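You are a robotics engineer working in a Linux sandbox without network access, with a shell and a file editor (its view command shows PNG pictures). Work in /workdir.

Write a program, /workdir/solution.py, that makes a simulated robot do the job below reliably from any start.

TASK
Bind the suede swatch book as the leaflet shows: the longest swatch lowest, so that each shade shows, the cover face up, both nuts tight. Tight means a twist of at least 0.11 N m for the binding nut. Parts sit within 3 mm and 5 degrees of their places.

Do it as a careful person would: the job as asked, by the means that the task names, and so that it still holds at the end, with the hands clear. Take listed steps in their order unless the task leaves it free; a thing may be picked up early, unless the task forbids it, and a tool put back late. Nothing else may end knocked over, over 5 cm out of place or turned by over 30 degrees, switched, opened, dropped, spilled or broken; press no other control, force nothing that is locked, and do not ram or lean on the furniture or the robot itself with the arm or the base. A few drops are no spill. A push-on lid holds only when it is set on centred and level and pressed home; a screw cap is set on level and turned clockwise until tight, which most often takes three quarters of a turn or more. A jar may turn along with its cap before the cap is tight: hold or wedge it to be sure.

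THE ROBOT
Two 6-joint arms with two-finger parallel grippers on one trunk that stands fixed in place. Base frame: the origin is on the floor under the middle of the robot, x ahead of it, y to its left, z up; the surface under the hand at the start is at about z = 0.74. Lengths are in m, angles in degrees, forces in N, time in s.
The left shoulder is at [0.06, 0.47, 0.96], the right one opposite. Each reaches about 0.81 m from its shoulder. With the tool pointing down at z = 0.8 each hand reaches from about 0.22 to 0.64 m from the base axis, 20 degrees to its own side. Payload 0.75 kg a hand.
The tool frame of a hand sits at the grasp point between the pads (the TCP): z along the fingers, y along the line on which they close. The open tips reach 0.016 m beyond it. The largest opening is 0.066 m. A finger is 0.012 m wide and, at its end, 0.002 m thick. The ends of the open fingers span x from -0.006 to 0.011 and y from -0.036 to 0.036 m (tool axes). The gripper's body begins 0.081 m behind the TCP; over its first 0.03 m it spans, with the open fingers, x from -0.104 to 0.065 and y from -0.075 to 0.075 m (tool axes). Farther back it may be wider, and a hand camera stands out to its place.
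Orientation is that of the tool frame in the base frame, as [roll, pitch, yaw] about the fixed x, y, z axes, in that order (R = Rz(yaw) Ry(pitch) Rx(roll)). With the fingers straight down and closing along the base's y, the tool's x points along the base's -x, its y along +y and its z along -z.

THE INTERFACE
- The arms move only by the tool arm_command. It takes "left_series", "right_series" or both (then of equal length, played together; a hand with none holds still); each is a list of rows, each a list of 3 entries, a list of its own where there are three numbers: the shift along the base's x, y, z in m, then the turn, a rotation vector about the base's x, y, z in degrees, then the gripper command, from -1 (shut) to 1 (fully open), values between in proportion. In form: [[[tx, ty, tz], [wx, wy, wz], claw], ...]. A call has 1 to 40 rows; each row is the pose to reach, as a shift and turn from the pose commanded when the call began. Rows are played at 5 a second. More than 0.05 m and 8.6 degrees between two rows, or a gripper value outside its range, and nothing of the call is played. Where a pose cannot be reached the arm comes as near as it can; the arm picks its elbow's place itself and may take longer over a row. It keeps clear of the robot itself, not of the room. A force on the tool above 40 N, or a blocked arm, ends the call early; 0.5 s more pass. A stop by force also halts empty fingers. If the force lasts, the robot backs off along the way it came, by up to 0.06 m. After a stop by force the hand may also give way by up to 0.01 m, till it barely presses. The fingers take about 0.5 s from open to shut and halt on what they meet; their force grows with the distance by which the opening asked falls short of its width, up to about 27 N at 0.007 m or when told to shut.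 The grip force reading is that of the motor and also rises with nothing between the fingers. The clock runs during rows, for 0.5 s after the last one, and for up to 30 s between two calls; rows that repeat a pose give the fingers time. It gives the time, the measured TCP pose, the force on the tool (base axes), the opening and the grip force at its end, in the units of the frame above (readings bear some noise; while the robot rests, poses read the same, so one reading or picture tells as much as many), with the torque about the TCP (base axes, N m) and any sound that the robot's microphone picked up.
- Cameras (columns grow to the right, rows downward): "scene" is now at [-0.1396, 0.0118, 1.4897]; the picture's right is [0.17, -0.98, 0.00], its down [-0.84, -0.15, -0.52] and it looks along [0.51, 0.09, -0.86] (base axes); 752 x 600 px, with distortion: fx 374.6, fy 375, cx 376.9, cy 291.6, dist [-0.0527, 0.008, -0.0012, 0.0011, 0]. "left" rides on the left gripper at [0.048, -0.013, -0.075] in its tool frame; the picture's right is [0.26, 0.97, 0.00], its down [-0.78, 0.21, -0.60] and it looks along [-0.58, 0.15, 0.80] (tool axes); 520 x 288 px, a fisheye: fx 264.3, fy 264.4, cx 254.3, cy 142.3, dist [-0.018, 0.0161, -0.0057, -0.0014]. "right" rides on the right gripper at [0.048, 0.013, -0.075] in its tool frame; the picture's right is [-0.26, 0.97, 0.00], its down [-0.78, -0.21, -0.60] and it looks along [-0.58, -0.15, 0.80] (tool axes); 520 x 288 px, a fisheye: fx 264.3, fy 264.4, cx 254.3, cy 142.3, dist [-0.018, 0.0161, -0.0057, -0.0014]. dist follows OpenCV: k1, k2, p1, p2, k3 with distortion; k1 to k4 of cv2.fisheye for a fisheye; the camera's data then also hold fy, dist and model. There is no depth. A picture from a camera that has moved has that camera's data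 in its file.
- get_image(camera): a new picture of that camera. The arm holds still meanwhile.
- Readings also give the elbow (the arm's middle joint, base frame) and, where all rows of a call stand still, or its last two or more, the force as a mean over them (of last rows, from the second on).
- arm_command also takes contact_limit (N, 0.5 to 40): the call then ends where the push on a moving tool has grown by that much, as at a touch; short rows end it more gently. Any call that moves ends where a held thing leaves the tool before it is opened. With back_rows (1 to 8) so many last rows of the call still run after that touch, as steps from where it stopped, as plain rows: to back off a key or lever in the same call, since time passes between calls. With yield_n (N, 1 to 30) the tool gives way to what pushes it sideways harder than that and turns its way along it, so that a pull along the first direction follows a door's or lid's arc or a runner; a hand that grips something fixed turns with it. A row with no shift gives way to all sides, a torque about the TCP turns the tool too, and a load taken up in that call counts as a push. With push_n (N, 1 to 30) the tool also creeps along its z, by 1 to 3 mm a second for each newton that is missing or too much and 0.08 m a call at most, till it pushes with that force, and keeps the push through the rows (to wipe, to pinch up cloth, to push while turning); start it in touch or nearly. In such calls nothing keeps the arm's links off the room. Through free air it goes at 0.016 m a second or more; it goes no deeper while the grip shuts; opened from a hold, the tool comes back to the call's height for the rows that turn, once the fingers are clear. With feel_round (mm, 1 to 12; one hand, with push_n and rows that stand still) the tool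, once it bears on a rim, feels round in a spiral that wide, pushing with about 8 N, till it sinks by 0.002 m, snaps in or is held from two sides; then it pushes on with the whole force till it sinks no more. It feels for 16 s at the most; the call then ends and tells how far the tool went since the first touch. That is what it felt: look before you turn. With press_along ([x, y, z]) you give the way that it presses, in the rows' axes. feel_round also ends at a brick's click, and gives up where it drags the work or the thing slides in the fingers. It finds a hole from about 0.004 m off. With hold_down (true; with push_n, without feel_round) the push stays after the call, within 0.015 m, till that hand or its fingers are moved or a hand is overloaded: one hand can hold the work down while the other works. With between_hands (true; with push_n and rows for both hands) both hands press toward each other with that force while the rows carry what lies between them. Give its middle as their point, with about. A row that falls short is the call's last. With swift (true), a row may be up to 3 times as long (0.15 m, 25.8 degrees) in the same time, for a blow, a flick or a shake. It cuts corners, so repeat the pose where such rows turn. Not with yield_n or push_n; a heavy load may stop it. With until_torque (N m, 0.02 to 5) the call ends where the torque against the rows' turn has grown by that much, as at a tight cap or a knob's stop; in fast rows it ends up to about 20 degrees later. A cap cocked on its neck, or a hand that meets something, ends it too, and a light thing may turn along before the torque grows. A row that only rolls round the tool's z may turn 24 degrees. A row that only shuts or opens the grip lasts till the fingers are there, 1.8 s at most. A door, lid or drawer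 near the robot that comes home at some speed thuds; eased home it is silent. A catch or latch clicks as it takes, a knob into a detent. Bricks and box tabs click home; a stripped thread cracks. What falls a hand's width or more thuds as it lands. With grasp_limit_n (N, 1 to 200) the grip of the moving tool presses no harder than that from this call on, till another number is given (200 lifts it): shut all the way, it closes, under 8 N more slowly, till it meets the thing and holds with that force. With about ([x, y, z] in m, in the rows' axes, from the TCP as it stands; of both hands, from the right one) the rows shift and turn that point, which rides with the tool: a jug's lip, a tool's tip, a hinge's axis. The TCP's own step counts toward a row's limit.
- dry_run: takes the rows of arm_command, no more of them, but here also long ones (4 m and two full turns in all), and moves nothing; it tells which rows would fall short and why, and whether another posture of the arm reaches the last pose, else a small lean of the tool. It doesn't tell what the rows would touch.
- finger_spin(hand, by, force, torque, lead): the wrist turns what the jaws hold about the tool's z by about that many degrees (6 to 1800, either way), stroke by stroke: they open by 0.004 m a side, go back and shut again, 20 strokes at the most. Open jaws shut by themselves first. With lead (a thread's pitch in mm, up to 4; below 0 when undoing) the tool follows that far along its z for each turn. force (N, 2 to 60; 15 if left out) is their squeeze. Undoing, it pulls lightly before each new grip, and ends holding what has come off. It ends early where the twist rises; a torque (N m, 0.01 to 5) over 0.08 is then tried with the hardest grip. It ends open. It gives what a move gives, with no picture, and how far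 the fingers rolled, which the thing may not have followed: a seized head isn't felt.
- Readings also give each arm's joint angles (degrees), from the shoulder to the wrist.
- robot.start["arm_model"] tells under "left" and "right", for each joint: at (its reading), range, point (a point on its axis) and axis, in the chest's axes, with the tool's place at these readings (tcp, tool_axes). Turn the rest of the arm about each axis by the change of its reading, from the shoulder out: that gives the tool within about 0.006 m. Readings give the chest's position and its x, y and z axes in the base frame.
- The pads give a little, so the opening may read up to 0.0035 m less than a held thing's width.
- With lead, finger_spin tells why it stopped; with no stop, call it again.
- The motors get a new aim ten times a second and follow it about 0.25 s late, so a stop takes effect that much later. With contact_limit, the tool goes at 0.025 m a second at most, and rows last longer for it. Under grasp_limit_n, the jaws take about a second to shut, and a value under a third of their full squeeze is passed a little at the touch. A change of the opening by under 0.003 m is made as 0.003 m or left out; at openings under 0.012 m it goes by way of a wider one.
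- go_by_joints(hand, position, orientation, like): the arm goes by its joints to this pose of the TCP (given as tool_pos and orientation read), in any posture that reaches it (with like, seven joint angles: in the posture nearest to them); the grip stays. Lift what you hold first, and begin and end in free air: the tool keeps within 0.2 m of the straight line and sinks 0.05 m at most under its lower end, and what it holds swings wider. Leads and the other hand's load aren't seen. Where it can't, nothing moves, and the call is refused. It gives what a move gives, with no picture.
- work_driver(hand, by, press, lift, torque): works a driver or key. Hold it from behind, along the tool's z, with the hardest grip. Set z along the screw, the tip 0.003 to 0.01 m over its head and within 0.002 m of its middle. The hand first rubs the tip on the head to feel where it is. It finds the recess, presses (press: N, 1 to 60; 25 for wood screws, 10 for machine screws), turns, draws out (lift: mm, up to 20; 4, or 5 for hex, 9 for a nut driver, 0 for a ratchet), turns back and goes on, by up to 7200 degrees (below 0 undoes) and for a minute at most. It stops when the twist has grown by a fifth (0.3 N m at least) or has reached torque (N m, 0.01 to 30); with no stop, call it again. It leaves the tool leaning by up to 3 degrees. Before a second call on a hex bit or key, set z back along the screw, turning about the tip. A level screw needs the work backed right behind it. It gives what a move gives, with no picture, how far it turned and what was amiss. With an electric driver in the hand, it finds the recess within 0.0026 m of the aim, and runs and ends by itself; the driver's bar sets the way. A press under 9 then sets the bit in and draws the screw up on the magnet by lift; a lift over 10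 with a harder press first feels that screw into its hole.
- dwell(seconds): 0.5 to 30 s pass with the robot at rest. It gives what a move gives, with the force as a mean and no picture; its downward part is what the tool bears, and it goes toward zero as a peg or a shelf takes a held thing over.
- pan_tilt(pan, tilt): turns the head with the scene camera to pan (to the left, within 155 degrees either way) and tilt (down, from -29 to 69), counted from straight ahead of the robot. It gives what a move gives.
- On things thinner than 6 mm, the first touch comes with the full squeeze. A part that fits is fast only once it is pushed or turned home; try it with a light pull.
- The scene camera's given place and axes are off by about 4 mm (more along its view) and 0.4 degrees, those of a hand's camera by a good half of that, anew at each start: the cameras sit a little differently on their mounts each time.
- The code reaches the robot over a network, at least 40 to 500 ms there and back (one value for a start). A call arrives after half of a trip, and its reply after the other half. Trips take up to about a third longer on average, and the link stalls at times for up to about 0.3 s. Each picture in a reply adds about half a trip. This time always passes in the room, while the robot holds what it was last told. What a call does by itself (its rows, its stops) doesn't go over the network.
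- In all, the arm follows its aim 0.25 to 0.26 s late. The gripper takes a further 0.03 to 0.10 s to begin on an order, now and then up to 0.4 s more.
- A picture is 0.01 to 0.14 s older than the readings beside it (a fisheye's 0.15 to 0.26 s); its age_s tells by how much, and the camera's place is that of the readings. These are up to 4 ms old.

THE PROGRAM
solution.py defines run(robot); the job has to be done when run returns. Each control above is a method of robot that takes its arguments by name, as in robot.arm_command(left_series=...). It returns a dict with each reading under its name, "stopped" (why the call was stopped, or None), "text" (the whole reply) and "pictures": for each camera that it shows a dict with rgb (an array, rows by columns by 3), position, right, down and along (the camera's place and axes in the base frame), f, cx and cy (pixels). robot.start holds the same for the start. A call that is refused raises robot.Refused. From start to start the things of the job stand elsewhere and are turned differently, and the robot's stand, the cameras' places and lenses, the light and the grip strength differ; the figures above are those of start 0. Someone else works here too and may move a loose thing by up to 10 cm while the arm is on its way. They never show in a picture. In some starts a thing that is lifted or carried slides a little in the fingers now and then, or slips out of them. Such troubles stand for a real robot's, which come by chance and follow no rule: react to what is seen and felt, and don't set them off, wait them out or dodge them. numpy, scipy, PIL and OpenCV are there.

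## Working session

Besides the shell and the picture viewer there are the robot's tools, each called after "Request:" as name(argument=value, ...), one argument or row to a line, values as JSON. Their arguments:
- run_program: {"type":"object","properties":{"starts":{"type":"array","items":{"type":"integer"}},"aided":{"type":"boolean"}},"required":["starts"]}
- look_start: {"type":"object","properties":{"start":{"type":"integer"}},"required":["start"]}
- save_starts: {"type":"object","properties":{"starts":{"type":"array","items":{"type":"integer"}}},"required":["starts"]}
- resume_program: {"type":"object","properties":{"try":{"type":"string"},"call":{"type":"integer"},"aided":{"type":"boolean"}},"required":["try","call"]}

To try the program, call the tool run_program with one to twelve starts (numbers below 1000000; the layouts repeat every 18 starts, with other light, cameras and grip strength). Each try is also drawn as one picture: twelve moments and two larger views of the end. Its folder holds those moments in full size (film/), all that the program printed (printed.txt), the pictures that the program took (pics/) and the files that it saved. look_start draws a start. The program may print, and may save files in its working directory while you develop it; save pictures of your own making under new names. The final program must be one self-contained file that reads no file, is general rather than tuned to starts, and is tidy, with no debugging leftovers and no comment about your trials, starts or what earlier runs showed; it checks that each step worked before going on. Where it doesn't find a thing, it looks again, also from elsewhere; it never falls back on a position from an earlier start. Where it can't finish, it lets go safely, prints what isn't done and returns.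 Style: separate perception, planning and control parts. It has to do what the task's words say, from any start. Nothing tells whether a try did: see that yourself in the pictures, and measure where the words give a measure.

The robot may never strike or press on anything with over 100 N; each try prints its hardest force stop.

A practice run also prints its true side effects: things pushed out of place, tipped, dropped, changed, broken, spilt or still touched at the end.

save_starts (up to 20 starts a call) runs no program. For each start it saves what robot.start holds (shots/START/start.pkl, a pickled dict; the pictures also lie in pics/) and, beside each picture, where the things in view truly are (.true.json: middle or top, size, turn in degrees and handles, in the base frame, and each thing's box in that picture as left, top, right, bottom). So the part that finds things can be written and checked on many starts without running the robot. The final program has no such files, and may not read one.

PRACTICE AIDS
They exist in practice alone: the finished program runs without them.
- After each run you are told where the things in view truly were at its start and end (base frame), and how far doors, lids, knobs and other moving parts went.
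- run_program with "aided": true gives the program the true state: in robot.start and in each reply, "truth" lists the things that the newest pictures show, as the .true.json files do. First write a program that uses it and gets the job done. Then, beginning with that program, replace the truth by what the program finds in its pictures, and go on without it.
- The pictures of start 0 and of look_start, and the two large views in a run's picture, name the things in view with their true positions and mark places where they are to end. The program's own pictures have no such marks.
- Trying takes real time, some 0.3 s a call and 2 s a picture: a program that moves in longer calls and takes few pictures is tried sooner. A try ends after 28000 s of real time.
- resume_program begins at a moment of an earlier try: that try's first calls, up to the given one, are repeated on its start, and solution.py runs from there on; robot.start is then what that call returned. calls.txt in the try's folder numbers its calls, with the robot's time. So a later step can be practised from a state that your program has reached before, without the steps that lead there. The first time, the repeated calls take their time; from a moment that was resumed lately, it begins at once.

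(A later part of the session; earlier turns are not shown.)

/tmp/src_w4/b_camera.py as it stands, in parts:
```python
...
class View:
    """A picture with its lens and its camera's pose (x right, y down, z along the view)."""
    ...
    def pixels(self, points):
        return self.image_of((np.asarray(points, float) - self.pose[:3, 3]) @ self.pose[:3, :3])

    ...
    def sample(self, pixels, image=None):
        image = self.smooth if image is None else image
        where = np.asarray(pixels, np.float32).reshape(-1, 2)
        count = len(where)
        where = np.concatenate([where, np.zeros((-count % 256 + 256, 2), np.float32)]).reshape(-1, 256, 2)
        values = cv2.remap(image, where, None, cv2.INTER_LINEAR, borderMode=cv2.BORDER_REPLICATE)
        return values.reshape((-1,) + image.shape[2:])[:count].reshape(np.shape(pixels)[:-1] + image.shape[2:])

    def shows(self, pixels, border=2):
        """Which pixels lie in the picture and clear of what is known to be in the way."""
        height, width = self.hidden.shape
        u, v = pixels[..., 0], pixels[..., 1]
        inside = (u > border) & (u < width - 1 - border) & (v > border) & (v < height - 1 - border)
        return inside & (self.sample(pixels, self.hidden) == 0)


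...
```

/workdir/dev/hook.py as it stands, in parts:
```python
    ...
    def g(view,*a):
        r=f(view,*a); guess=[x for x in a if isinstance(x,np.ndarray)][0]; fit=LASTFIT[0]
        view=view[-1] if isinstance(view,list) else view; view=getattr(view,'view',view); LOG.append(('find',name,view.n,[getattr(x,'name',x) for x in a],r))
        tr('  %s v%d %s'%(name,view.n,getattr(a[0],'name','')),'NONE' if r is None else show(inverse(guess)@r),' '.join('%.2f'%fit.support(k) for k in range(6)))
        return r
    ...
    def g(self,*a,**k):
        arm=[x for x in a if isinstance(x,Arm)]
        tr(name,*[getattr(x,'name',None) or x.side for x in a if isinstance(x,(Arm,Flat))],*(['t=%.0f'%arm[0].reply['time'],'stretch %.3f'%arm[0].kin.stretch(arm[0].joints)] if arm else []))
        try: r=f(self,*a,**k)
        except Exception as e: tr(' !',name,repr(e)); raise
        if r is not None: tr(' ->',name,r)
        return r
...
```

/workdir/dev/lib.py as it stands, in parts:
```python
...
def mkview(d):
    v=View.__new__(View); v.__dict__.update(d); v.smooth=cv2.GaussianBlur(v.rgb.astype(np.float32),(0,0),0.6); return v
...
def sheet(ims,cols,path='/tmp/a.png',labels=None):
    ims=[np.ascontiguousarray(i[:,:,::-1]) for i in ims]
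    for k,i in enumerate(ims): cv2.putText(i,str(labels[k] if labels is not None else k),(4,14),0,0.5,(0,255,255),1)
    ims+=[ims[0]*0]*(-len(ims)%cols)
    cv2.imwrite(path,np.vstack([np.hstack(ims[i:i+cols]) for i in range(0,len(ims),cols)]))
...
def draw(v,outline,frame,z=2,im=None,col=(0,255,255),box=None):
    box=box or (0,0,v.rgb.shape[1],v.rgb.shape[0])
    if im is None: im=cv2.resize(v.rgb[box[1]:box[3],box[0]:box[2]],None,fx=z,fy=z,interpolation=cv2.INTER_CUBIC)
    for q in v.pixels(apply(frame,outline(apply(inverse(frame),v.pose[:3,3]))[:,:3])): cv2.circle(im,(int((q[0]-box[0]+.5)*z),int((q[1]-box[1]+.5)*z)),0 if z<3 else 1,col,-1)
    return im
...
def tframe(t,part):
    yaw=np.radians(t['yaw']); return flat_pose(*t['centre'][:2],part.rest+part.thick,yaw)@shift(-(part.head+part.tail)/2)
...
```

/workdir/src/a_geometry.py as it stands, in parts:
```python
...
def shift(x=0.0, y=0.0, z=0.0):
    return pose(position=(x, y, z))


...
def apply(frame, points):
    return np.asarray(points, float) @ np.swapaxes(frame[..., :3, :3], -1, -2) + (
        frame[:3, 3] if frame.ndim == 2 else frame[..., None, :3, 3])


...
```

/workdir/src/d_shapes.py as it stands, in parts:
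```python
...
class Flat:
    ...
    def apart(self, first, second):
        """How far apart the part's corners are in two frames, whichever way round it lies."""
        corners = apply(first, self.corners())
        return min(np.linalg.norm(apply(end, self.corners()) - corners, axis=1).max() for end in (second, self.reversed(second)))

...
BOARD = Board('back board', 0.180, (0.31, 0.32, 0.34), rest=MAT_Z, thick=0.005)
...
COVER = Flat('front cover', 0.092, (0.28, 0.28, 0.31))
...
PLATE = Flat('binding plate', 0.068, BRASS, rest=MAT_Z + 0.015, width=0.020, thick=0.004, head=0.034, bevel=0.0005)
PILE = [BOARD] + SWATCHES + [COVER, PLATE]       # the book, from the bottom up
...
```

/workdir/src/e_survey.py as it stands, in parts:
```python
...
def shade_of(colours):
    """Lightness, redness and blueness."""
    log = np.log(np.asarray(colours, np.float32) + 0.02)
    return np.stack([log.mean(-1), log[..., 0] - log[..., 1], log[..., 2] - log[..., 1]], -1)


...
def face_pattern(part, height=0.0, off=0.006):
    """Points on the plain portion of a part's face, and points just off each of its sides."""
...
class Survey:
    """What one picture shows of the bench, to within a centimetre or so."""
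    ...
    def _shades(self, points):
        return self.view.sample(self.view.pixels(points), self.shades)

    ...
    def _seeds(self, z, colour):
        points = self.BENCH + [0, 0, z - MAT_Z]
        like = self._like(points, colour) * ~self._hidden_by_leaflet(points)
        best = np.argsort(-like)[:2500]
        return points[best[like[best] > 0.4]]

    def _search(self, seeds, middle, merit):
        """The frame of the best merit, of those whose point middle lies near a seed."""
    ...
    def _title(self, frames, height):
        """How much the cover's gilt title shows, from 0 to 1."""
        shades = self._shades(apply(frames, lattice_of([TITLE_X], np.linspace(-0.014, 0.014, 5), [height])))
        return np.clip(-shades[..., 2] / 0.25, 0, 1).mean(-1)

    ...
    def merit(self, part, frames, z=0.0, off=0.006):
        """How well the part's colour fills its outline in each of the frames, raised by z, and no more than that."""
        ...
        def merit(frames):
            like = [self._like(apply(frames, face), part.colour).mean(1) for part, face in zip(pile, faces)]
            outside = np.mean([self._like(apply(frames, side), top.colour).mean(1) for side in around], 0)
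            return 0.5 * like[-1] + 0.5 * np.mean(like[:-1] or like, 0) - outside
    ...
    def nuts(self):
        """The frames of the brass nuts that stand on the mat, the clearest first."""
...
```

View /tmp/a.png

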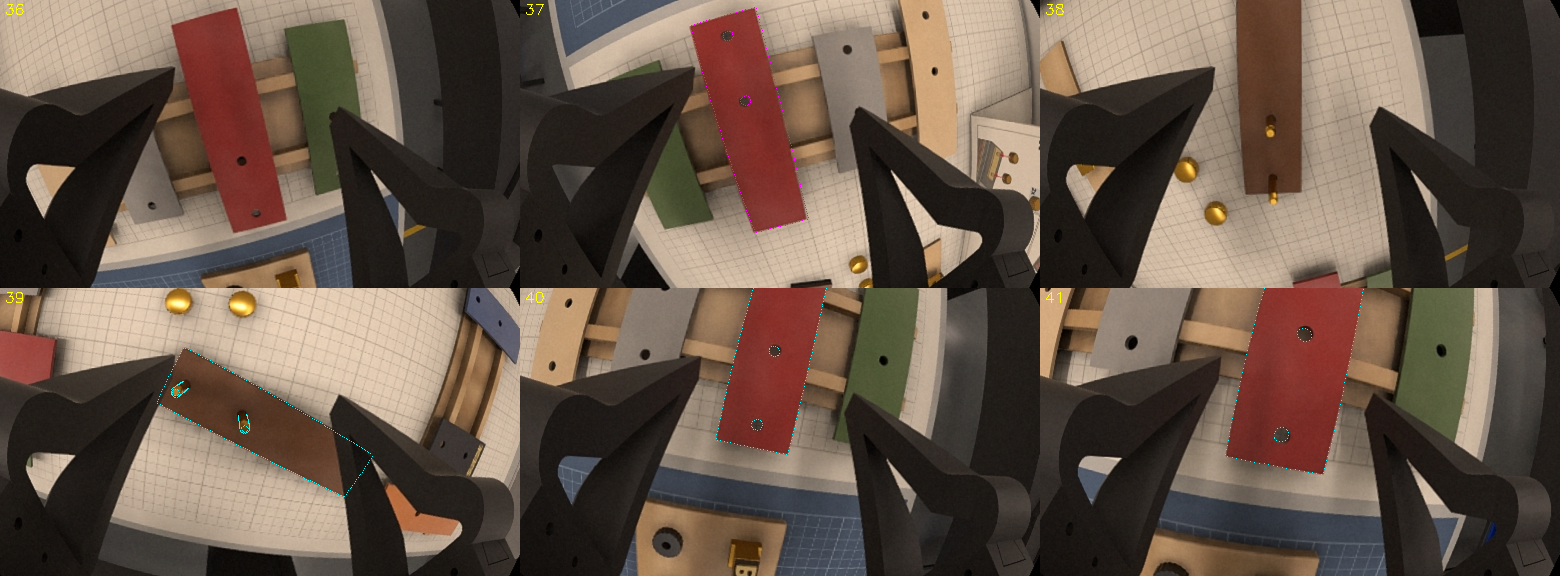

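```bash
cd /workdir/dev && cat > t51.py <<'E'
from lib import *
for d in sorted(glob.glob('/workdir/runs/049*/log.pkl')):
    L=pickle.load(open(d,'rb')); V={e[2]['n']:mkview(e[2]) for e in L if e[0]=='view'}; P={p.name:p for p in PILE}
    for e in L:
        if e[0]=='find' and e[1]=='find_astray':
            part=P[e[3][0]]; g=e[3][1] if e[4] is None else e[4]; print(d[-20:-8],e[2],part.name,e[4] is not None,shade_of(part.colour))
            for i in (e[2]-1,e[2]):
                v=V[i]; s=Survey(v,np.eye(4)); px=v.pixels(s.BENCH); c=v.sample(px[v.shows(px)]); br=c[c.mean(1)>np.percentile(c.mean(1),70)]
                print('   white',(v.smooth[100,100]/(np.exp(s.shades[100,100,0]+0)) ).mean().round(),'bright',np.median(br,0),'shade',np.median(s._shades(apply(g,face_pattern(part)[0])),0),'merit',s.merit(part,g[None],off=0.002))
E
python3 t51.py; ls /workdir/shots | wc -l
```

```text
s/049_start2 91 binding plate True [-0.96  0.27 -1.00]
   white 198.0 bright [ 238.68  229.29  212.32] shade [-0.24  0.09 -0.82] merit [ 0.56]
   white 183.0 bright [ 221.19  211.90  196.04] shade [-0.57  0.22 -0.98] merit [ 0.84]
s/049_start2 104 binding plate True [-0.96  0.27 -1.00]
   white 202.0 bright [ 244.98  235.55  218.20] shade [-1.13  0.25 -1.04] merit [ 0.98]
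   white 178.0 bright [ 214.79  205.85  190.64] shade [-0.63  0.22 -1.00] merit [ 0.89]
s/049_start4 37 red swatch False [-0.72  0.67  0.00]
   white 164.0 bright [ 193.64  173.08  151.62] shade [-0.99  0.82 -0.01] merit [ 0.14]
   white 168.0 bright [ 208.42  185.17  161.56] shade [-0.96  0.81 -0.00] merit [ 0.21]
s/049_start4 68 orange swatch True [-0.65  0.45 -0.55]
   white 155.0 bright [ 191.39  171.20  150.26] shade [-0.81  0.49 -0.61] merit [ 0.34]
   white 161.0 bright [ 199.67  178.90  157.29] shade [-0.86  0.49 -0.62] merit [ 0.37]
s/049_start4 97 green swatch False [-0.76 -0.20 -0.29]
   white 161.0 bright [ 200.69  179.80  157.77] shade [-1.04 -0.18 -0.34] merit [ 0.02]
   white 158.0 bright [ 194.29  173.68  152.40] shade [-1.09 -0.17 -0.35] merit [-0.08]
18
```

Request:
save_starts(
  starts=[100,101,102,103,104,105,106,107,108,109,110,111,112,113,114,115,116,117,118,119],
)

```text
shots/100: start.pkl, pics/000_scene.true.json, pics/000_right.true.json, pics/000_left.true.json
shots/101: start.pkl, pics/000_scene.true.json, pics/000_right.true.json, pics/000_left.true.json
shots/102: start.pkl, pics/000_scene.true.json, pics/000_right.true.json, pics/000_left.true.json
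shots/103: start.pkl, pics/000_scene.true.json, pics/000_right.true.json, pics/000_left.true.json
shots/104: start.pkl, pics/000_scene.true.json, pics/000_right.true.json, pics/000_left.true.json
shots/105: start.pkl, pics/000_scene.true.json, pics/000_right.true.json, pics/000_left.true.json
shots/106: start.pkl, pics/000_scene.true.json, pics/000_right.true.json, pics/000_left.true.json
shots/107: start.pkl, pics/000_scene.true.json, pics/000_right.true.json, pics/000_left.true.json
shots/108: start.pkl, pics/000_scene.true.json, pics/000_right.true.json, pics/000_left.true.json
shots/109: start.pkl, pics/000_scene.true.json, pics/000_right.true.json, pics/000_left.true.json
shots/110: start.pkl, pics/000_scene.true.json, pics/000_right.true.json, pics/000_left.true.json
shots/111: start.pkl, pics/000_scene.true.json, pics/000_right.true.json, pics/000_left.true.json
shots/112: start.pkl, pics/000_scene.true.json, pics/000_right.true.json, pics/000_left.true.json
shots/113: start.pkl, pics/000_scene.true.json, pics/000_right.true.json, pics/000_left.true.json
shots/114: start.pkl, pics/000_scene.true.json, pics/000_right.true.json, pics/000_left.true.json
shots/115: start.pkl, pics/000_scene.true.json, pics/000_right.true.json, pics/000_left.true.json
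shots/116: start.pkl, pics/000_scene.true.json, pics/000_right.true.json, pics/000_left.true.json
shots/117: start.pkl, pics/000_scene.true.json, pics/000_right.true.json, pics/000_left.true.json
shots/118: start.pkl, pics/000_scene.true.json, pics/000_right.true.json, pics/000_left.true.json
shots/119: start.pkl, pics/000_scene.true.json, pics/000_right.true.json, pics/000_left.true.json
```

Request:
save_starts(
  starts=[120,121,122,123,124,125,126,127,128,129,130,131,132,133,134,135,136,137,138,139],
)

```text
shots/120: start.pkl, pics/000_scene.true.json, pics/000_right.true.json, pics/000_left.true.json
shots/121: start.pkl, pics/000_scene.true.json, pics/000_right.true.json, pics/000_left.true.json
shots/122: start.pkl, pics/000_scene.true.json, pics/000_right.true.json, pics/000_left.true.json
shots/123: start.pkl, pics/000_scene.true.json, pics/000_right.true.json, pics/000_left.true.json
shots/124: start.pkl, pics/000_scene.true.json, pics/000_right.true.json, pics/000_left.true.json
shots/125: start.pkl, pics/000_scene.true.json, pics/000_right.true.json, pics/000_left.true.json
shots/126: start.pkl, pics/000_scene.true.json, pics/000_right.true.json, pics/000_left.true.json
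shots/127: start.pkl, pics/000_scene.true.json, pics/000_right.true.json, pics/000_left.true.json
shots/128: start.pkl, pics/000_scene.true.json, pics/000_right.true.json, pics/000_left.true.json
shots/129: start.pkl, pics/000_scene.true.json, pics/000_right.true.json, pics/000_left.true.json
shots/130: start.pkl, pics/000_scene.true.json, pics/000_right.true.json, pics/000_left.true.json
shots/131: start.pkl, pics/000_scene.true.json, pics/000_right.true.json, pics/000_left.true.json
shots/132: start.pkl, pics/000_scene.true.json, pics/000_right.true.json, pics/000_left.true.json
shots/133: start.pkl, pics/000_scene.true.json, pics/000_right.true.json, pics/000_left.true.json
shots/134: start.pkl, pics/000_scene.true.json, pics/000_right.true.json, pics/000_left.true.json
shots/135: start.pkl, pics/000_scene.true.json, pics/000_right.true.json, pics/000_left.true.json
shots/136: start.pkl, pics/000_scene.true.json, pics/000_right.true.json, pics/000_left.true.json
shots/137: start.pkl, pics/000_scene.true.json, pics/000_right.true.json, pics/000_left.true.json
shots/138: start.pkl, pics/000_scene.true.json, pics/000_right.true.json, pics/000_left.true.json
shots/139: start.pkl, pics/000_scene.true.json, pics/000_right.true.json, pics/000_left.true.json
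```

```bash
cd /workdir; cat src/b_camera.py | sed -n 1,75p; grep -l "Survey" dev/t*.py; ls shots/0 shots/0/pics
```

```text
# ======================================================================================
# Perception: cameras, the mat's grid, and where the hands truly are
# ======================================================================================

class View:
    """A picture with its lens and its camera's pose (x right, y down, z along the view)."""

    def __init__(self, picture):
        self.rgb = picture['rgb']
        self.focal = np.array([picture['f'], picture.get('fy', picture['f'])])
        self.centre = np.array([picture['cx'], picture['cy']])
        self.dist = np.asarray(picture['dist'], float)
        self.fisheye = picture['model'] == 'fisheye'
        axes = orthonormal(np.stack([picture['right'], picture['down'], picture['along']], 1))
        self.pose = pose(axes, picture['position'])
        self.smooth = cv2.GaussianBlur(self.rgb.astype(np.float32), (0, 0), 0.6)
        self.hidden = np.zeros(self.rgb.shape[:2], np.uint8)     # by the fingers or by what they hold
        self.fingers = self.hidden.copy()                        # by the fingers alone
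        self.fixed = False

    def _bend(self, angle):
        k, s = self.dist, angle * angle
        return angle * (1 + s * (k[0] + s * (k[1] + s * (k[2] + s * k[3]))))

    def _distort(self, flat):
        k, x, y = self.dist, flat[..., 0], flat[..., 1]
        s = np.minimum(x * x + y * y, 3.0)
        g = 1 + s * (k[0] + s * (k[1] + s * k[4]))
        return np.stack([x * g + 2 * k[2] * x * y + k[3] * (s + 2 * x * x),
                         y * g + k[2] * (s + 2 * y * y) + 2 * k[3] * x * y], -1)

    def image_of(self, local):
        """Pixels of points that are given in the camera's frame."""
        if self.fisheye:
            radius = np.hypot(local[..., 0], local[..., 1]) + 1e-12
            angle = np.minimum(np.arctan2(radius, local[..., 2]), 1.45)
            flat = local[..., :2] * (self._bend(angle) / radius)[..., None]
        else:
            flat = self._distort(local[..., :2] / np.maximum(local[..., 2:], 1e-3))
        return flat * self.focal + self.centre

    def pixels(self, points):
        return self.image_of((np.asarray(points, float) - self.pose[:3, 3]) @ self.pose[:3, :3])

    def rays(self, pixels):
        """Unit directions of pixels in the camera's frame."""
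        seen = (np.asarray(pixels, float) - self.centre) / self.focal
        if self.fisheye:
            bent = np.hypot(seen[..., 0], seen[..., 1]) + 1e-12
            angle = bent.copy()
            for _ in range(6):
                angle += bent - self._bend(angle)
            return np.concatenate([seen * (np.sin(angle) / bent)[..., None], np.cos(angle)[..., None]], -1)
        flat = seen.copy()
        for _ in range(10):
            flat += seen - self._distort(flat)
        rays = np.concatenate([flat, np.ones(flat.shape[:-1] + (1,))], -1)
        return rays / np.linalg.norm(rays, axis=-1, keepdims=True)

    def on_level(self, pixels, z):
        rays = self.rays(pixels) @ self.pose[:3, :3].T
        return self.pose[:3, 3] + rays * ((z - self.pose[2, 3]) / np.minimum(rays[..., 2:], -1e-3))

    def sample(self, pixels, image=None):
        image = self.smooth if image is None else image
        where = np.asarray(pixels, np.float32).reshape(-1, 2)
        count = len(where)
        where = np.concatenate([where, np.zeros((-count % 256 + 256, 2), np.float32)]).reshape(-1, 256, 2)
        values = cv2.remap(image, where, None, cv2.INTER_LINEAR, borderMode=cv2.BORDER_REPLICATE)
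        return values.reshape((-1,) + image.shape[2:])[:count].reshape(np.shape(pixels)[:-1] + image.shape[2:])

    def shows(self, pixels, border=2):
        """Which pixels lie in the picture and clear of what is known to be in the way."""
dev/t25.py
dev/t26.py
dev/t27.py
dev/t51.py
shots/0:
pics
start.pkl

shots/0/pics:
000_left.json
000_left.png
000_left.true.json
000_right.json
000_right.png
000_right.true.json
000_scene.json
000_scene.png
000_scene.true.json
```

```bash
cd /workdir/dev && cat > t52.py <<'E'
from lib import *
import os
P={p.name:p for p in PILE}
rows=[]
for n in sorted(int(x) for x in os.listdir('/workdir/shots')):
    st=pickle.load(open('/workdir/shots/%d/start.pkl'%n,'rb')); v=View(st['pictures']['scene']); s=Survey(v)
    T=json.load(open('/workdir/shots/%d/pics/000_scene.true.json'%n)); T=T if isinstance(T,list) else T.get('things',T)
    out=[]; sc=[]
    for t in T:
        if t['name'] in P:
            p=P[t['name']]; F=tframe(t,p); z=p.rest+p.thick
            f,best=s._search(s._seeds(z,p.colour),p.middle,lambda fr: s.merit(p,fr,z))
            ok=f is not None and p.apart(f@shift(z=z),F)<0.03
            sh=np.median(s._shades(apply(F if not ok else f@shift(z=z),face_pattern(p)[0])),0)
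            hid=sh[0]<-1.6
            out.append('%s %.2f%s'%(p.name[:2] if p not in (BOARD,PLATE) else {BOARD:'BD',PLATE:'PL'}[p],best,'' if ok else ('h' if hid else '!')))
            if ok and p is not PLATE: sc.append((sh,shade_of(p.colour)))
    a=np.array(sc); k=(a[:,0]*a[:,1]).sum()/(a[:,1]**2).sum()
    print(n,'k%.2f'%k,' '.join(sorted(out)),'nuts %d/%d'%(len(s.nuts()),sum(t['name']=='binding nut' for t in T)),flush=True)
E
python3 t52.py
```

```text
0 k0.95 BD 0.83 PL 0.91 be 0.74 bl 0.59 br 0.75 fr 0.61 gr 0.42 gr 0.71 or 0.64 re 0.67 nuts 2/2
1 k0.96 BD 0.82 PL 0.90 be 0.79 bl 0.71 br 0.79 fr 0.65 gr 0.56 gr 0.82 or 0.69 re 0.77 nuts 2/2
2 k0.95 BD 0.80 PL 0.95 be 0.82 bl 0.64 br 0.74 fr 0.59 gr 0.44 gr 0.85 or 0.72 re 0.78 nuts 2/2
3 k0.96 BD 0.77 PL 0.93 be 0.83 bl 0.51 br 0.65 fr 0.66 gr 0.51 gr 0.78 or 0.60 re 0.72 nuts 2/2
4 k0.96 BD 0.83 PL 0.94 be 0.86 bl 0.75 br 0.83 fr 0.71 gr 0.57 gr 0.81 or 0.74 re 0.76 nuts 2/2
5 k0.97 BD 0.82 PL 0.93 be 0.85 bl 0.69 br 0.80 fr 0.73 gr 0.70 gr 0.85 or 0.73 re 0.73 nuts 2/2
6 k0.94 BD 0.84 PL 0.93 be 0.82 bl 0.65 br 0.73 fr 0.61 gr 0.56 gr 0.71 or 0.66 re 0.69 nuts 2/2
7 k0.96 BD 0.88 PL 0.94 be 0.82 bl 0.60 br 0.81 fr 0.64 gr 0.58 gr 0.70 or 0.64 re 0.67 nuts 2/2
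8 k0.98 BD 0.72 PL 0.93 be 0.84 bl 0.62 br 0.76 fr 0.69 gr 0.65 gr 0.82 or 0.68 re 0.76 nuts 2/2
9 k0.95 BD 0.84 PL 0.93 be 0.83 bl 0.73 br 0.74 fr 0.64 gr 0.45 gr 0.65 or 0.62 re 0.59 nuts 2/2
10 k0.98 BD 0.74 PL 0.94 be 0.81 bl 0.64 br 0.77 fr 0.70 gr 0.58 gr 0.76 or 0.68 re 0.65 nuts 1/2
11 k0.97 BD 0.77 PL 0.95 be 0.85 bl 0.77 br 0.84 fr 0.71 gr 0.44! gr 0.70 or 0.66 re 0.73 nuts 2/2
12 k0.95 BD 0.84 PL 0.96 be 0.86 bl 0.61 br 0.79 fr 0.73 gr 0.65 gr 0.81 or 0.69 re 0.69 nuts 1/2
13 k0.91 BD 0.78 PL 0.86 be 0.42! bl 0.34! br 0.55 fr 0.49 gr 0.47 gr 0.53 or 0.50 re 0.47 nuts 2/2
14 k0.94 BD 0.82 PL 0.92 be 0.83 bl 0.67 br 0.68 fr 0.72 gr 0.56 gr 0.75 or 0.61 re 0.67 nuts 2/2
15 k0.94 BD 0.77 PL 0.92 be 0.83 bl 0.59 br 0.72 fr 0.69 gr 0.56 gr 0.73 or 0.66 re 0.71 nuts 2/2
16 k0.91 BD 0.78 PL 0.95 be 0.85 bl 0.53 br 0.73 fr 0.63 gr 0.52 gr 0.75 or 0.63 re 0.49 nuts 2/2
17 k0.96 BD 0.83 PL 0.72 be 0.86 bl 0.57 br 0.68 fr 0.69 gr 0.68 gr 0.70 or 0.64 re 0.68 nuts 2/2
100 k0.95 BD 0.83 PL 0.94 be 0.85 bl 0.62 br 0.77 fr 0.72 gr 0.66 gr 0.76 or 0.72 re 0.68 nuts 2/2
101 k0.99 BD 0.75 PL 0.89 be 0.81 bl 0.67 br 0.76 fr 0.58 gr 0.46! gr 0.68 or 0.61 re 0.60 nuts 2/2
102 k0.97 BD 0.86 PL 0.93 be 0.84 bl 0.78 br 0.82 fr 0.74 gr 0.69 gr 0.73 or 0.69 re 0.70 nuts 2/2
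103 k0.94 BD 0.73 PL 0.88 be 0.80 bl 0.52 br 0.61 fr 0.51 gr 0.56 gr 0.57 or 0.53 re 0.52 nuts 2/2
104 k0.98 BD 0.69 PL 0.92 be 0.83 bl 0.68 br 0.80 fr 0.67 gr 0.57 gr 0.84 or 0.71 re 0.72 nuts 2/2
105 k0.93 BD 0.76 PL 0.93 be 0.83 bl 0.48 br 0.74 fr 0.63 gr 0.57 gr 0.71 or 0.62 re 0.65 nuts 2/2
106 k0.95 BD 0.85 PL 0.96 be 0.61 bl 0.07h br 0.45 fr 0.64 gr 0.61 gr 0.62 or 0.64 re 0.51 nuts 2/2
107 k0.95 BD 0.82 PL 0.95 be 0.82 bl 0.77 br 0.72 fr 0.74 gr 0.59 gr 0.67 or 0.62 re 0.65 nuts 2/2
108 k0.96 BD 0.74 PL 0.92 be 0.79 bl 0.71 br 0.80 fr 0.66 gr 0.50 gr 0.75 or 0.69 re 0.80 nuts 2/2
109 k0.94 BD 0.84 PL 0.92 be 0.80 bl 0.71 br 0.80 fr 0.70 gr 0.55 gr 0.83 or 0.66 re 0.81 nuts 2/2
110 k0.97 BD 0.70 PL 0.91 be 0.74 bl 0.48 br 0.75 fr 0.67 gr 0.57 gr 0.78 or 0.71 re 0.71 nuts 2/2
111 k0.96 BD 0.79 PL 0.86 be 0.69 bl 0.53 br 0.75 fr 0.65 gr 0.52 gr 0.80 or 0.69 re 0.77 nuts 2/2
112 k0.95 BD 0.80 PL 0.84 be 0.82 bl 0.56 br 0.68 fr 0.57 gr 0.53 gr 0.67 or 0.58 re 0.65 nuts 2/2
113 k0.98 BD 0.71 PL 0.94 be 0.84 bl 0.85 br 0.85 fr 0.74 gr 0.70 gr 0.86 or 0.80 re 0.74 nuts 2/2
114 k0.95 BD 0.85 PL 0.95 be 0.75 bl 0.72 br 0.79 fr 0.71 gr 0.60 gr 0.80 or 0.73 re 0.80 nuts 2/2
115 k0.97 BD 0.82 PL 0.95 be 0.84 bl 0.83 br 0.81 fr 0.79 gr 0.65 gr 0.78 or 0.78 re 0.75 nuts 2/2
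116 k0.96 BD 0.72 PL 0.95 be 0.88 bl 0.60 br 0.81 fr 0.75 gr 0.60 gr 0.79 or 0.75 re 0.79 nuts 2/2
117 k0.97 BD 0.63 PL 0.91 be 0.77 bl 0.67 br 0.75 fr 0.61 gr 0.57 gr 0.63 or 0.64 re 0.58 nuts 2/2
118 k0.95 BD 0.78 PL 0.95 be 0.86 bl 0.70 br 0.77 fr 0.70 gr 0.67 gr 0.67 or 0.68 re 0.65 nuts 2/2
119 k0.97 BD 0.69 PL 0.95 be 0.87 bl 0.74 br 0.81 fr 0.75 gr 0.52 gr 0.77 or 0.71 re 0.73 nuts 4/2
120 k0.98 BD 0.80 PL 0.94 be 0.85 bl 0.66 br 0.78 fr 0.65 gr 0.67 gr 0.80 or 0.51 re 0.68 nuts 2/2
121 k1.01 BD 0.83 PL 0.91 be 0.80 bl 0.17 br 0.50 fr 0.66 gr 0.62 gr 0.69 or 0.61 re 0.54 nuts 2/2
122 k0.96 BD 0.64 PL 0.96 be 0.85 bl 0.55 br 0.78 fr 0.75 gr 0.58 gr 0.83 or 0.72 re 0.80 nuts 2/2
123 k0.94 BD 0.74 PL 0.89 be 0.84 bl 0.70 br 0.77 fr 0.65 gr 0.60 gr 0.75 or 0.75 re 0.68 nuts 1/2
124 k0.98 BD 0.76 PL 0.96 be 0.82 bl 0.63 br 0.86 fr 0.72 gr 0.67 gr 0.87 or 0.77 re 0.69 nuts 2/2
125 k0.94 BD 0.84 PL 0.80 be 0.82 bl 0.68 br 0.70 fr 0.67 gr 0.53! gr 0.72 or 0.66 re 0.70 nuts 2/2
126 k0.95 BD 0.79 PL 0.94 be 0.86 bl 0.76 br 0.74 fr 0.75 gr 0.62 gr 0.77 or 0.76 re 0.75 nuts 3/2
127 k0.97 BD 0.77 PL 0.92 be 0.78 bl 0.70 br 0.76 fr 0.56 gr 0.55 gr 0.77 or 0.63 re 0.72 nuts 3/2
128 k0.95 BD 0.80 PL 0.80 be 0.85 bl 0.68 br 0.68 fr 0.70 gr 0.64 gr 0.81 or 0.76 re 0.79 nuts 2/2
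129 k0.93 BD 0.82 PL 0.95 be 0.81 bl 0.76 br 0.73 fr 0.71 gr 0.58 gr 0.80 or 0.56 re 0.75 nuts 2/2
130 k0.94 BD 0.85 PL 0.92 be 0.85 bl 0.67 br 0.69 fr 0.65 gr 0.52 gr 0.65 or 0.61 re 0.68 nuts 2/2
131 k0.97 BD 0.64 PL 0.83 be 0.83 bl 0.59 br 0.78 fr 0.55 gr 0.55 gr 0.83 or 0.57 re 0.63 nuts 2/2
132 k0.99 BD 0.81 PL 0.90 be 0.84 bl 0.71 br 0.80 fr 0.49 gr 0.57 gr 0.79 or 0.72 re 0.75 nuts 3/2
133 k0.94 BD 0.77 PL 0.92 be 0.79 bl 0.66 br 0.81 fr 0.58 gr 0.53 gr 0.60 or 0.73 re 0.65 nuts 2/2
134 k0.94 BD 0.65 PL 0.86 be 0.77 bl 0.58 br 0.73 fr 0.53 gr 0.63 gr 0.65 or 0.66 re 0.64 nuts 2/2
135 k0.99 BD 0.79 PL 0.94 be 0.85 bl 0.81 br 0.80 fr 0.73 gr 0.63 gr 0.77 or 0.67 re 0.76 nuts 1/2
136 k0.95 BD 0.70 PL 0.92 be 0.80 bl 0.60 br 0.76 fr 0.62 gr 0.65 gr 0.66 or 0.65 re 0.59 nuts 1/2
137 k0.97 BD 0.77 PL 0.95 be 0.86 bl 0.73 br 0.84 fr 0.78 gr 0.54 gr 0.70 or 0.64 re 0.73 nuts 2/2
138 k1.01 BD 0.71 PL 0.94 be 0.87 bl 0.88 br 0.87 fr 0.67 gr 0.82 gr 0.87 or 0.85 re 0.83 nuts 2/2
139 k0.94 BD 0.83 PL 0.94 be 0.84 bl 0.29! br 0.75 fr 0.72 gr 0.60 gr 0.71 or 0.69 re 0.65 nuts 2/2
```

```bash
cd /workdir/dev && cat > t53.py <<'E'
from lib import *
P={p.name:p for p in PILE}; ims=[]
ns=[(11,'grey swatch'),(101,'grey swatch'),(125,'grey swatch'),(13,'beige swatch'),(139,'blue swatch'),(121,'blue swatch')]
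for n,name in ns:
    st=pickle.load(open('/workdir/shots/%d/start.pkl'%n,'rb')); v=View(st['pictures']['scene']); s=Survey(v)
    T=json.load(open('/workdir/shots/%d/pics/000_scene.true.json'%n)); T=T if isinstance(T,list) else T.get('things',T)
    t=[t for t in T if t['name']==name][0]; p=P[name]; z=p.rest+p.thick
    f,best=s._search(s._seeds(z,p.colour),p.middle,lambda fr: s.merit(p,fr,z))
    c=v.pixels(np.array([.42,.1,.75])).astype(int); box=(max(0,c[0]-160),max(0,c[1]-70),max(0,c[0]-160)+320,max(0,c[1]-70)+130)
    im=draw(v,p.sides,f@shift(z=z),z=2,box=box); im=draw(v,p.sides,tframe(t,p),z=2,im=im,box=box,col=(255,0,255)); ims.append(im)
sheet(ims,2,labels=[n for n,_ in ns])
E
python3 t53.py
```

```text
(no output)
```

View /tmp/a.png

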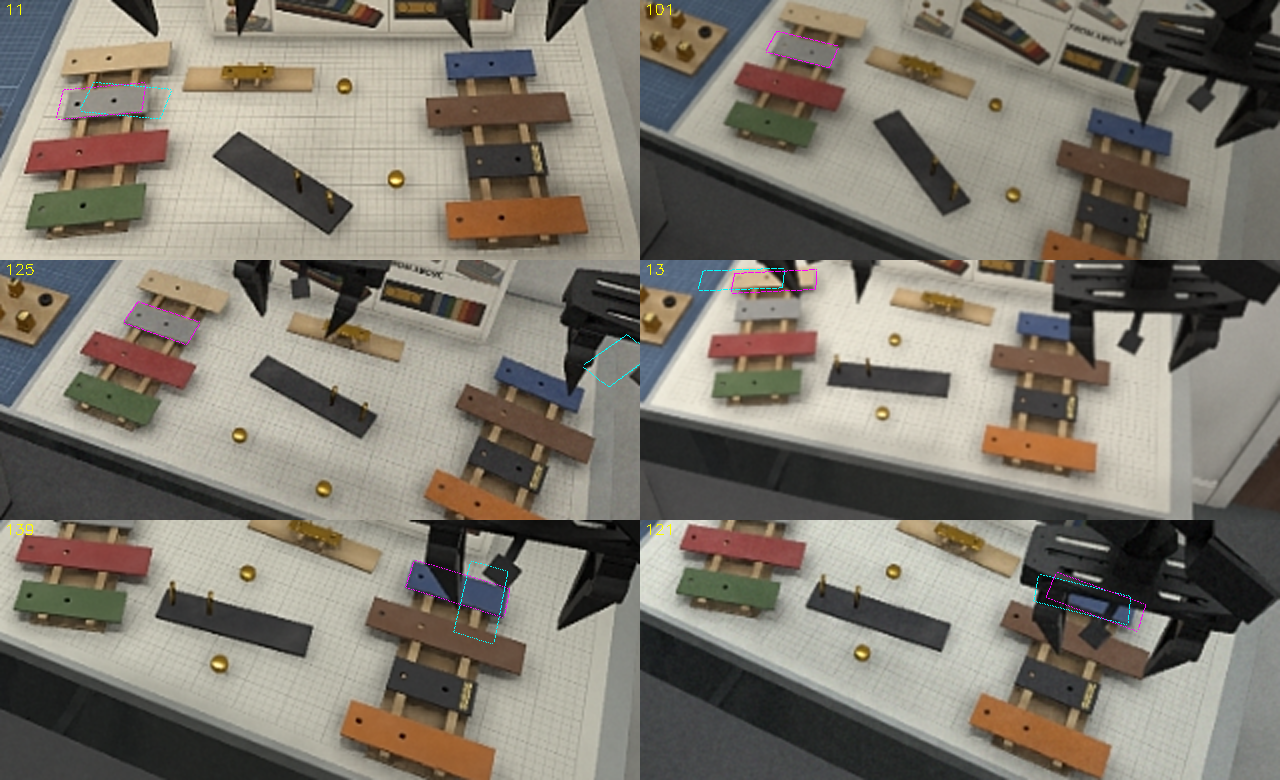

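```bash
cd /workdir/dev && cat > t54.py <<'E'
from lib import *
import os
from multiprocessing import Pool
P={p.name:p for p in PILE}
old=Survey.merit
def make(wide,tight,a,b):
    def merit(self,part,frames,z=0.0,off=0.006):
        if part is PLATE: return old(self,part,frames,z,off)
        face,around=face_pattern(part,z,off); px=self.view.pixels(apply(frames,face)); sh=self.view.sample(px,self.shades)
        own=np.median(sh,1)[:,None]
        same=lambda s: np.exp(-(((s-own)/tight)**2).sum(-1))
        right=np.exp(-(((own[:,0]-shade_of(part.colour))/wide)**2).sum(-1))
        inside=(same(sh)*self.view.shows(px)).mean(1)
        outside=np.array([same(self._shades(apply(frames,side))).mean(1) for side in around])
        if part is COVER: inside*=0.5+0.5*self._title(frames,z)
        return right*(inside-a*outside.max(0)-b*outside.mean(0))
    return merit
VAR={'old':old,'A':make(np.array([.4,.2,.2]),np.array([.15,.07,.07]),.4,.6),'B':make(np.array([.4,.2,.2]),np.array([.11,.07,.07]),.4,.6),'C':make(np.array([.4,.2,.2]),np.array([.2,.08,.08]),.4,.6)}
def one(n):
    st=pickle.load(open('/workdir/shots/%d/start.pkl'%n,'rb')); v=View(st['pictures']['scene']); s=Survey(v)
    T=json.load(open('/workdir/shots/%d/pics/000_scene.true.json'%n)); T=T if isinstance(T,list) else T.get('things',T); R=[]
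    for t in T:
        if t['name'] in P and t['name']!='binding plate':
            p=P[t['name']]; F=tframe(t,p); z=p.rest+p.thick; seeds=s._seeds(z,p.colour)
            if (s._shades(apply(F,face_pattern(p)[0]))[:,0]<-1.7).mean()>0.1: continue
            for k,m in VAR.items():
                def good(fr): return m(s,p,fr,z)
                def bad(fr):
                    mid=(fr@shift(p.middle))[:,:2,3]; far=(np.linalg.norm(mid-(F@shift(p.middle))[:2,3],axis=1)>0.028)
                    return np.where(far,m(s,p,fr,z),-1)
                f,best=s._search(seeds,p.middle,good); _,wrong=s._search(seeds,p.middle,bad)
                R.append((k,n,p.name,best,wrong,p.apart(f@shift(z=z),F)))
    return R
if __name__=='__main__':
    R=sum(Pool(2).map(one,[0,2,9,11,13,16,101,103,106,108,111,119,125,130,133,134]),[])
    for k in VAR:
        print(k)
        for name in P:
            r=[x for x in R if x[0]==k and x[2]==name]
            if r: print('  %-14s best min %.2f med %.2f | wrong max %.2f med %.2f | margin min %.2f | bad'%(name,min(x[3] for x in r),np.median([x[3] for x in r]),max(x[4] for x in r),np.median([x[4] for x in r]),min(x[3]-x[4] for x in r)),[x[1] for x in r if x[5]>0.03])
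E
time OMP_NUM_THREADS=1 python3 t54.py
```

```text
old
  back board     best min 0.65 med 0.78 | wrong max 0.50 med 0.36 | margin min 0.27 | bad []
  brown swatch   best min 0.55 med 0.74 | wrong max 0.57 med 0.34 | margin min 0.22 | bad []
  red swatch     best min 0.47 med 0.66 | wrong max 0.44 med 0.27 | margin min 0.14 | bad []
  orange swatch  best min 0.50 med 0.65 | wrong max 0.40 med 0.30 | margin min 0.18 | bad []
  beige swatch   best min 0.69 med 0.82 | wrong max 0.62 med 0.31 | margin min 0.11 | bad []
  green swatch   best min 0.52 med 0.67 | wrong max 0.34 med 0.30 | margin min 0.25 | bad []
  blue swatch    best min 0.52 med 0.67 | wrong max 0.33 med 0.26 | margin min 0.19 | bad []
  grey swatch    best min 0.42 med 0.52 | wrong max 0.53 med 0.44 | margin min 0.00 | bad [11, 101, 125]
  front cover    best min 0.49 med 0.63 | wrong max 0.37 med 0.26 | margin min 0.20 | bad []
A
  back board     best min 0.60 med 0.73 | wrong max 0.52 med 0.35 | margin min 0.23 | bad []
  brown swatch   best min 0.59 med 0.74 | wrong max 0.62 med 0.36 | margin min 0.17 | bad []
  red swatch     best min 0.39 med 0.54 | wrong max 0.35 med 0.24 | margin min 0.16 | bad []
  orange swatch  best min 0.46 med 0.56 | wrong max 0.42 med 0.31 | margin min 0.10 | bad []
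  beige swatch   best min 0.68 med 0.84 | wrong max 0.61 med 0.32 | margin min 0.10 | bad []
  green swatch   best min 0.59 med 0.68 | wrong max 0.32 med 0.29 | margin min 0.31 | bad []
  blue swatch    best min 0.46 med 0.62 | wrong max 0.32 med 0.26 | margin min 0.25 | bad [103]
  grey swatch    best min 0.51 med 0.65 | wrong max 0.56 med 0.44 | margin min 0.00 | bad [125]
  front cover    best min 0.53 med 0.64 | wrong max 0.34 med 0.24 | margin min 0.26 | bad []
B
  back board     best min 0.51 med 0.68 | wrong max 0.52 med 0.38 | margin min 0.13 | bad []
  brown swatch   best min 0.57 med 0.71 | wrong max 0.61 med 0.33 | margin min 0.15 | bad []
  red swatch     best min 0.36 med 0.52 | wrong max 0.32 med 0.24 | margin min 0.16 | bad []
  orange swatch  best min 0.42 med 0.53 | wrong max 0.41 med 0.29 | margin min 0.07 | bad []
  beige swatch   best min 0.66 med 0.83 | wrong max 0.58 med 0.34 | margin min 0.10 | bad []
  green swatch   best min 0.56 med 0.66 | wrong max 0.34 med 0.29 | margin min 0.26 | bad []
  blue swatch    best min 0.44 med 0.59 | wrong max 0.33 med 0.28 | margin min 0.21 | bad [103]
  grey swatch    best min 0.59 med 0.72 | wrong max 0.56 med 0.43 | margin min 0.05 | bad []
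  front cover    best min 0.50 med 0.61 | wrong max 0.39 med 0.25 | margin min 0.24 | bad []
C
  back board     best min 0.68 med 0.79 | wrong max 0.54 med 0.35 | margin min 0.26 | bad []
  brown swatch   best min 0.61 med 0.76 | wrong max 0.62 med 0.36 | margin min 0.19 | bad []
  red swatch     best min 0.45 med 0.59 | wrong max 0.37 med 0.26 | margin min 0.18 | bad []
  orange swatch  best min 0.50 med 0.61 | wrong max 0.43 med 0.34 | margin min 0.15 | bad []
  beige swatch   best min 0.70 med 0.85 | wrong max 0.63 med 0.33 | margin min 0.12 | bad []
  green swatch   best min 0.62 med 0.73 | wrong max 0.32 med 0.29 | margin min 0.36 | bad []
  blue swatch    best min 0.50 med 0.67 | wrong max 0.33 med 0.26 | margin min 0.28 | bad []
  grey swatch    best min 0.48 med 0.57 | wrong max 0.55 med 0.45 | margin min 0.00 | bad [0, 125]
  front cover    best min 0.57 med 0.68 | wrong max 0.35 med 0.24 | margin min 0.29 | bad []
real	0m38.450s
user	1m11.940s
sys	0m3.095s
```

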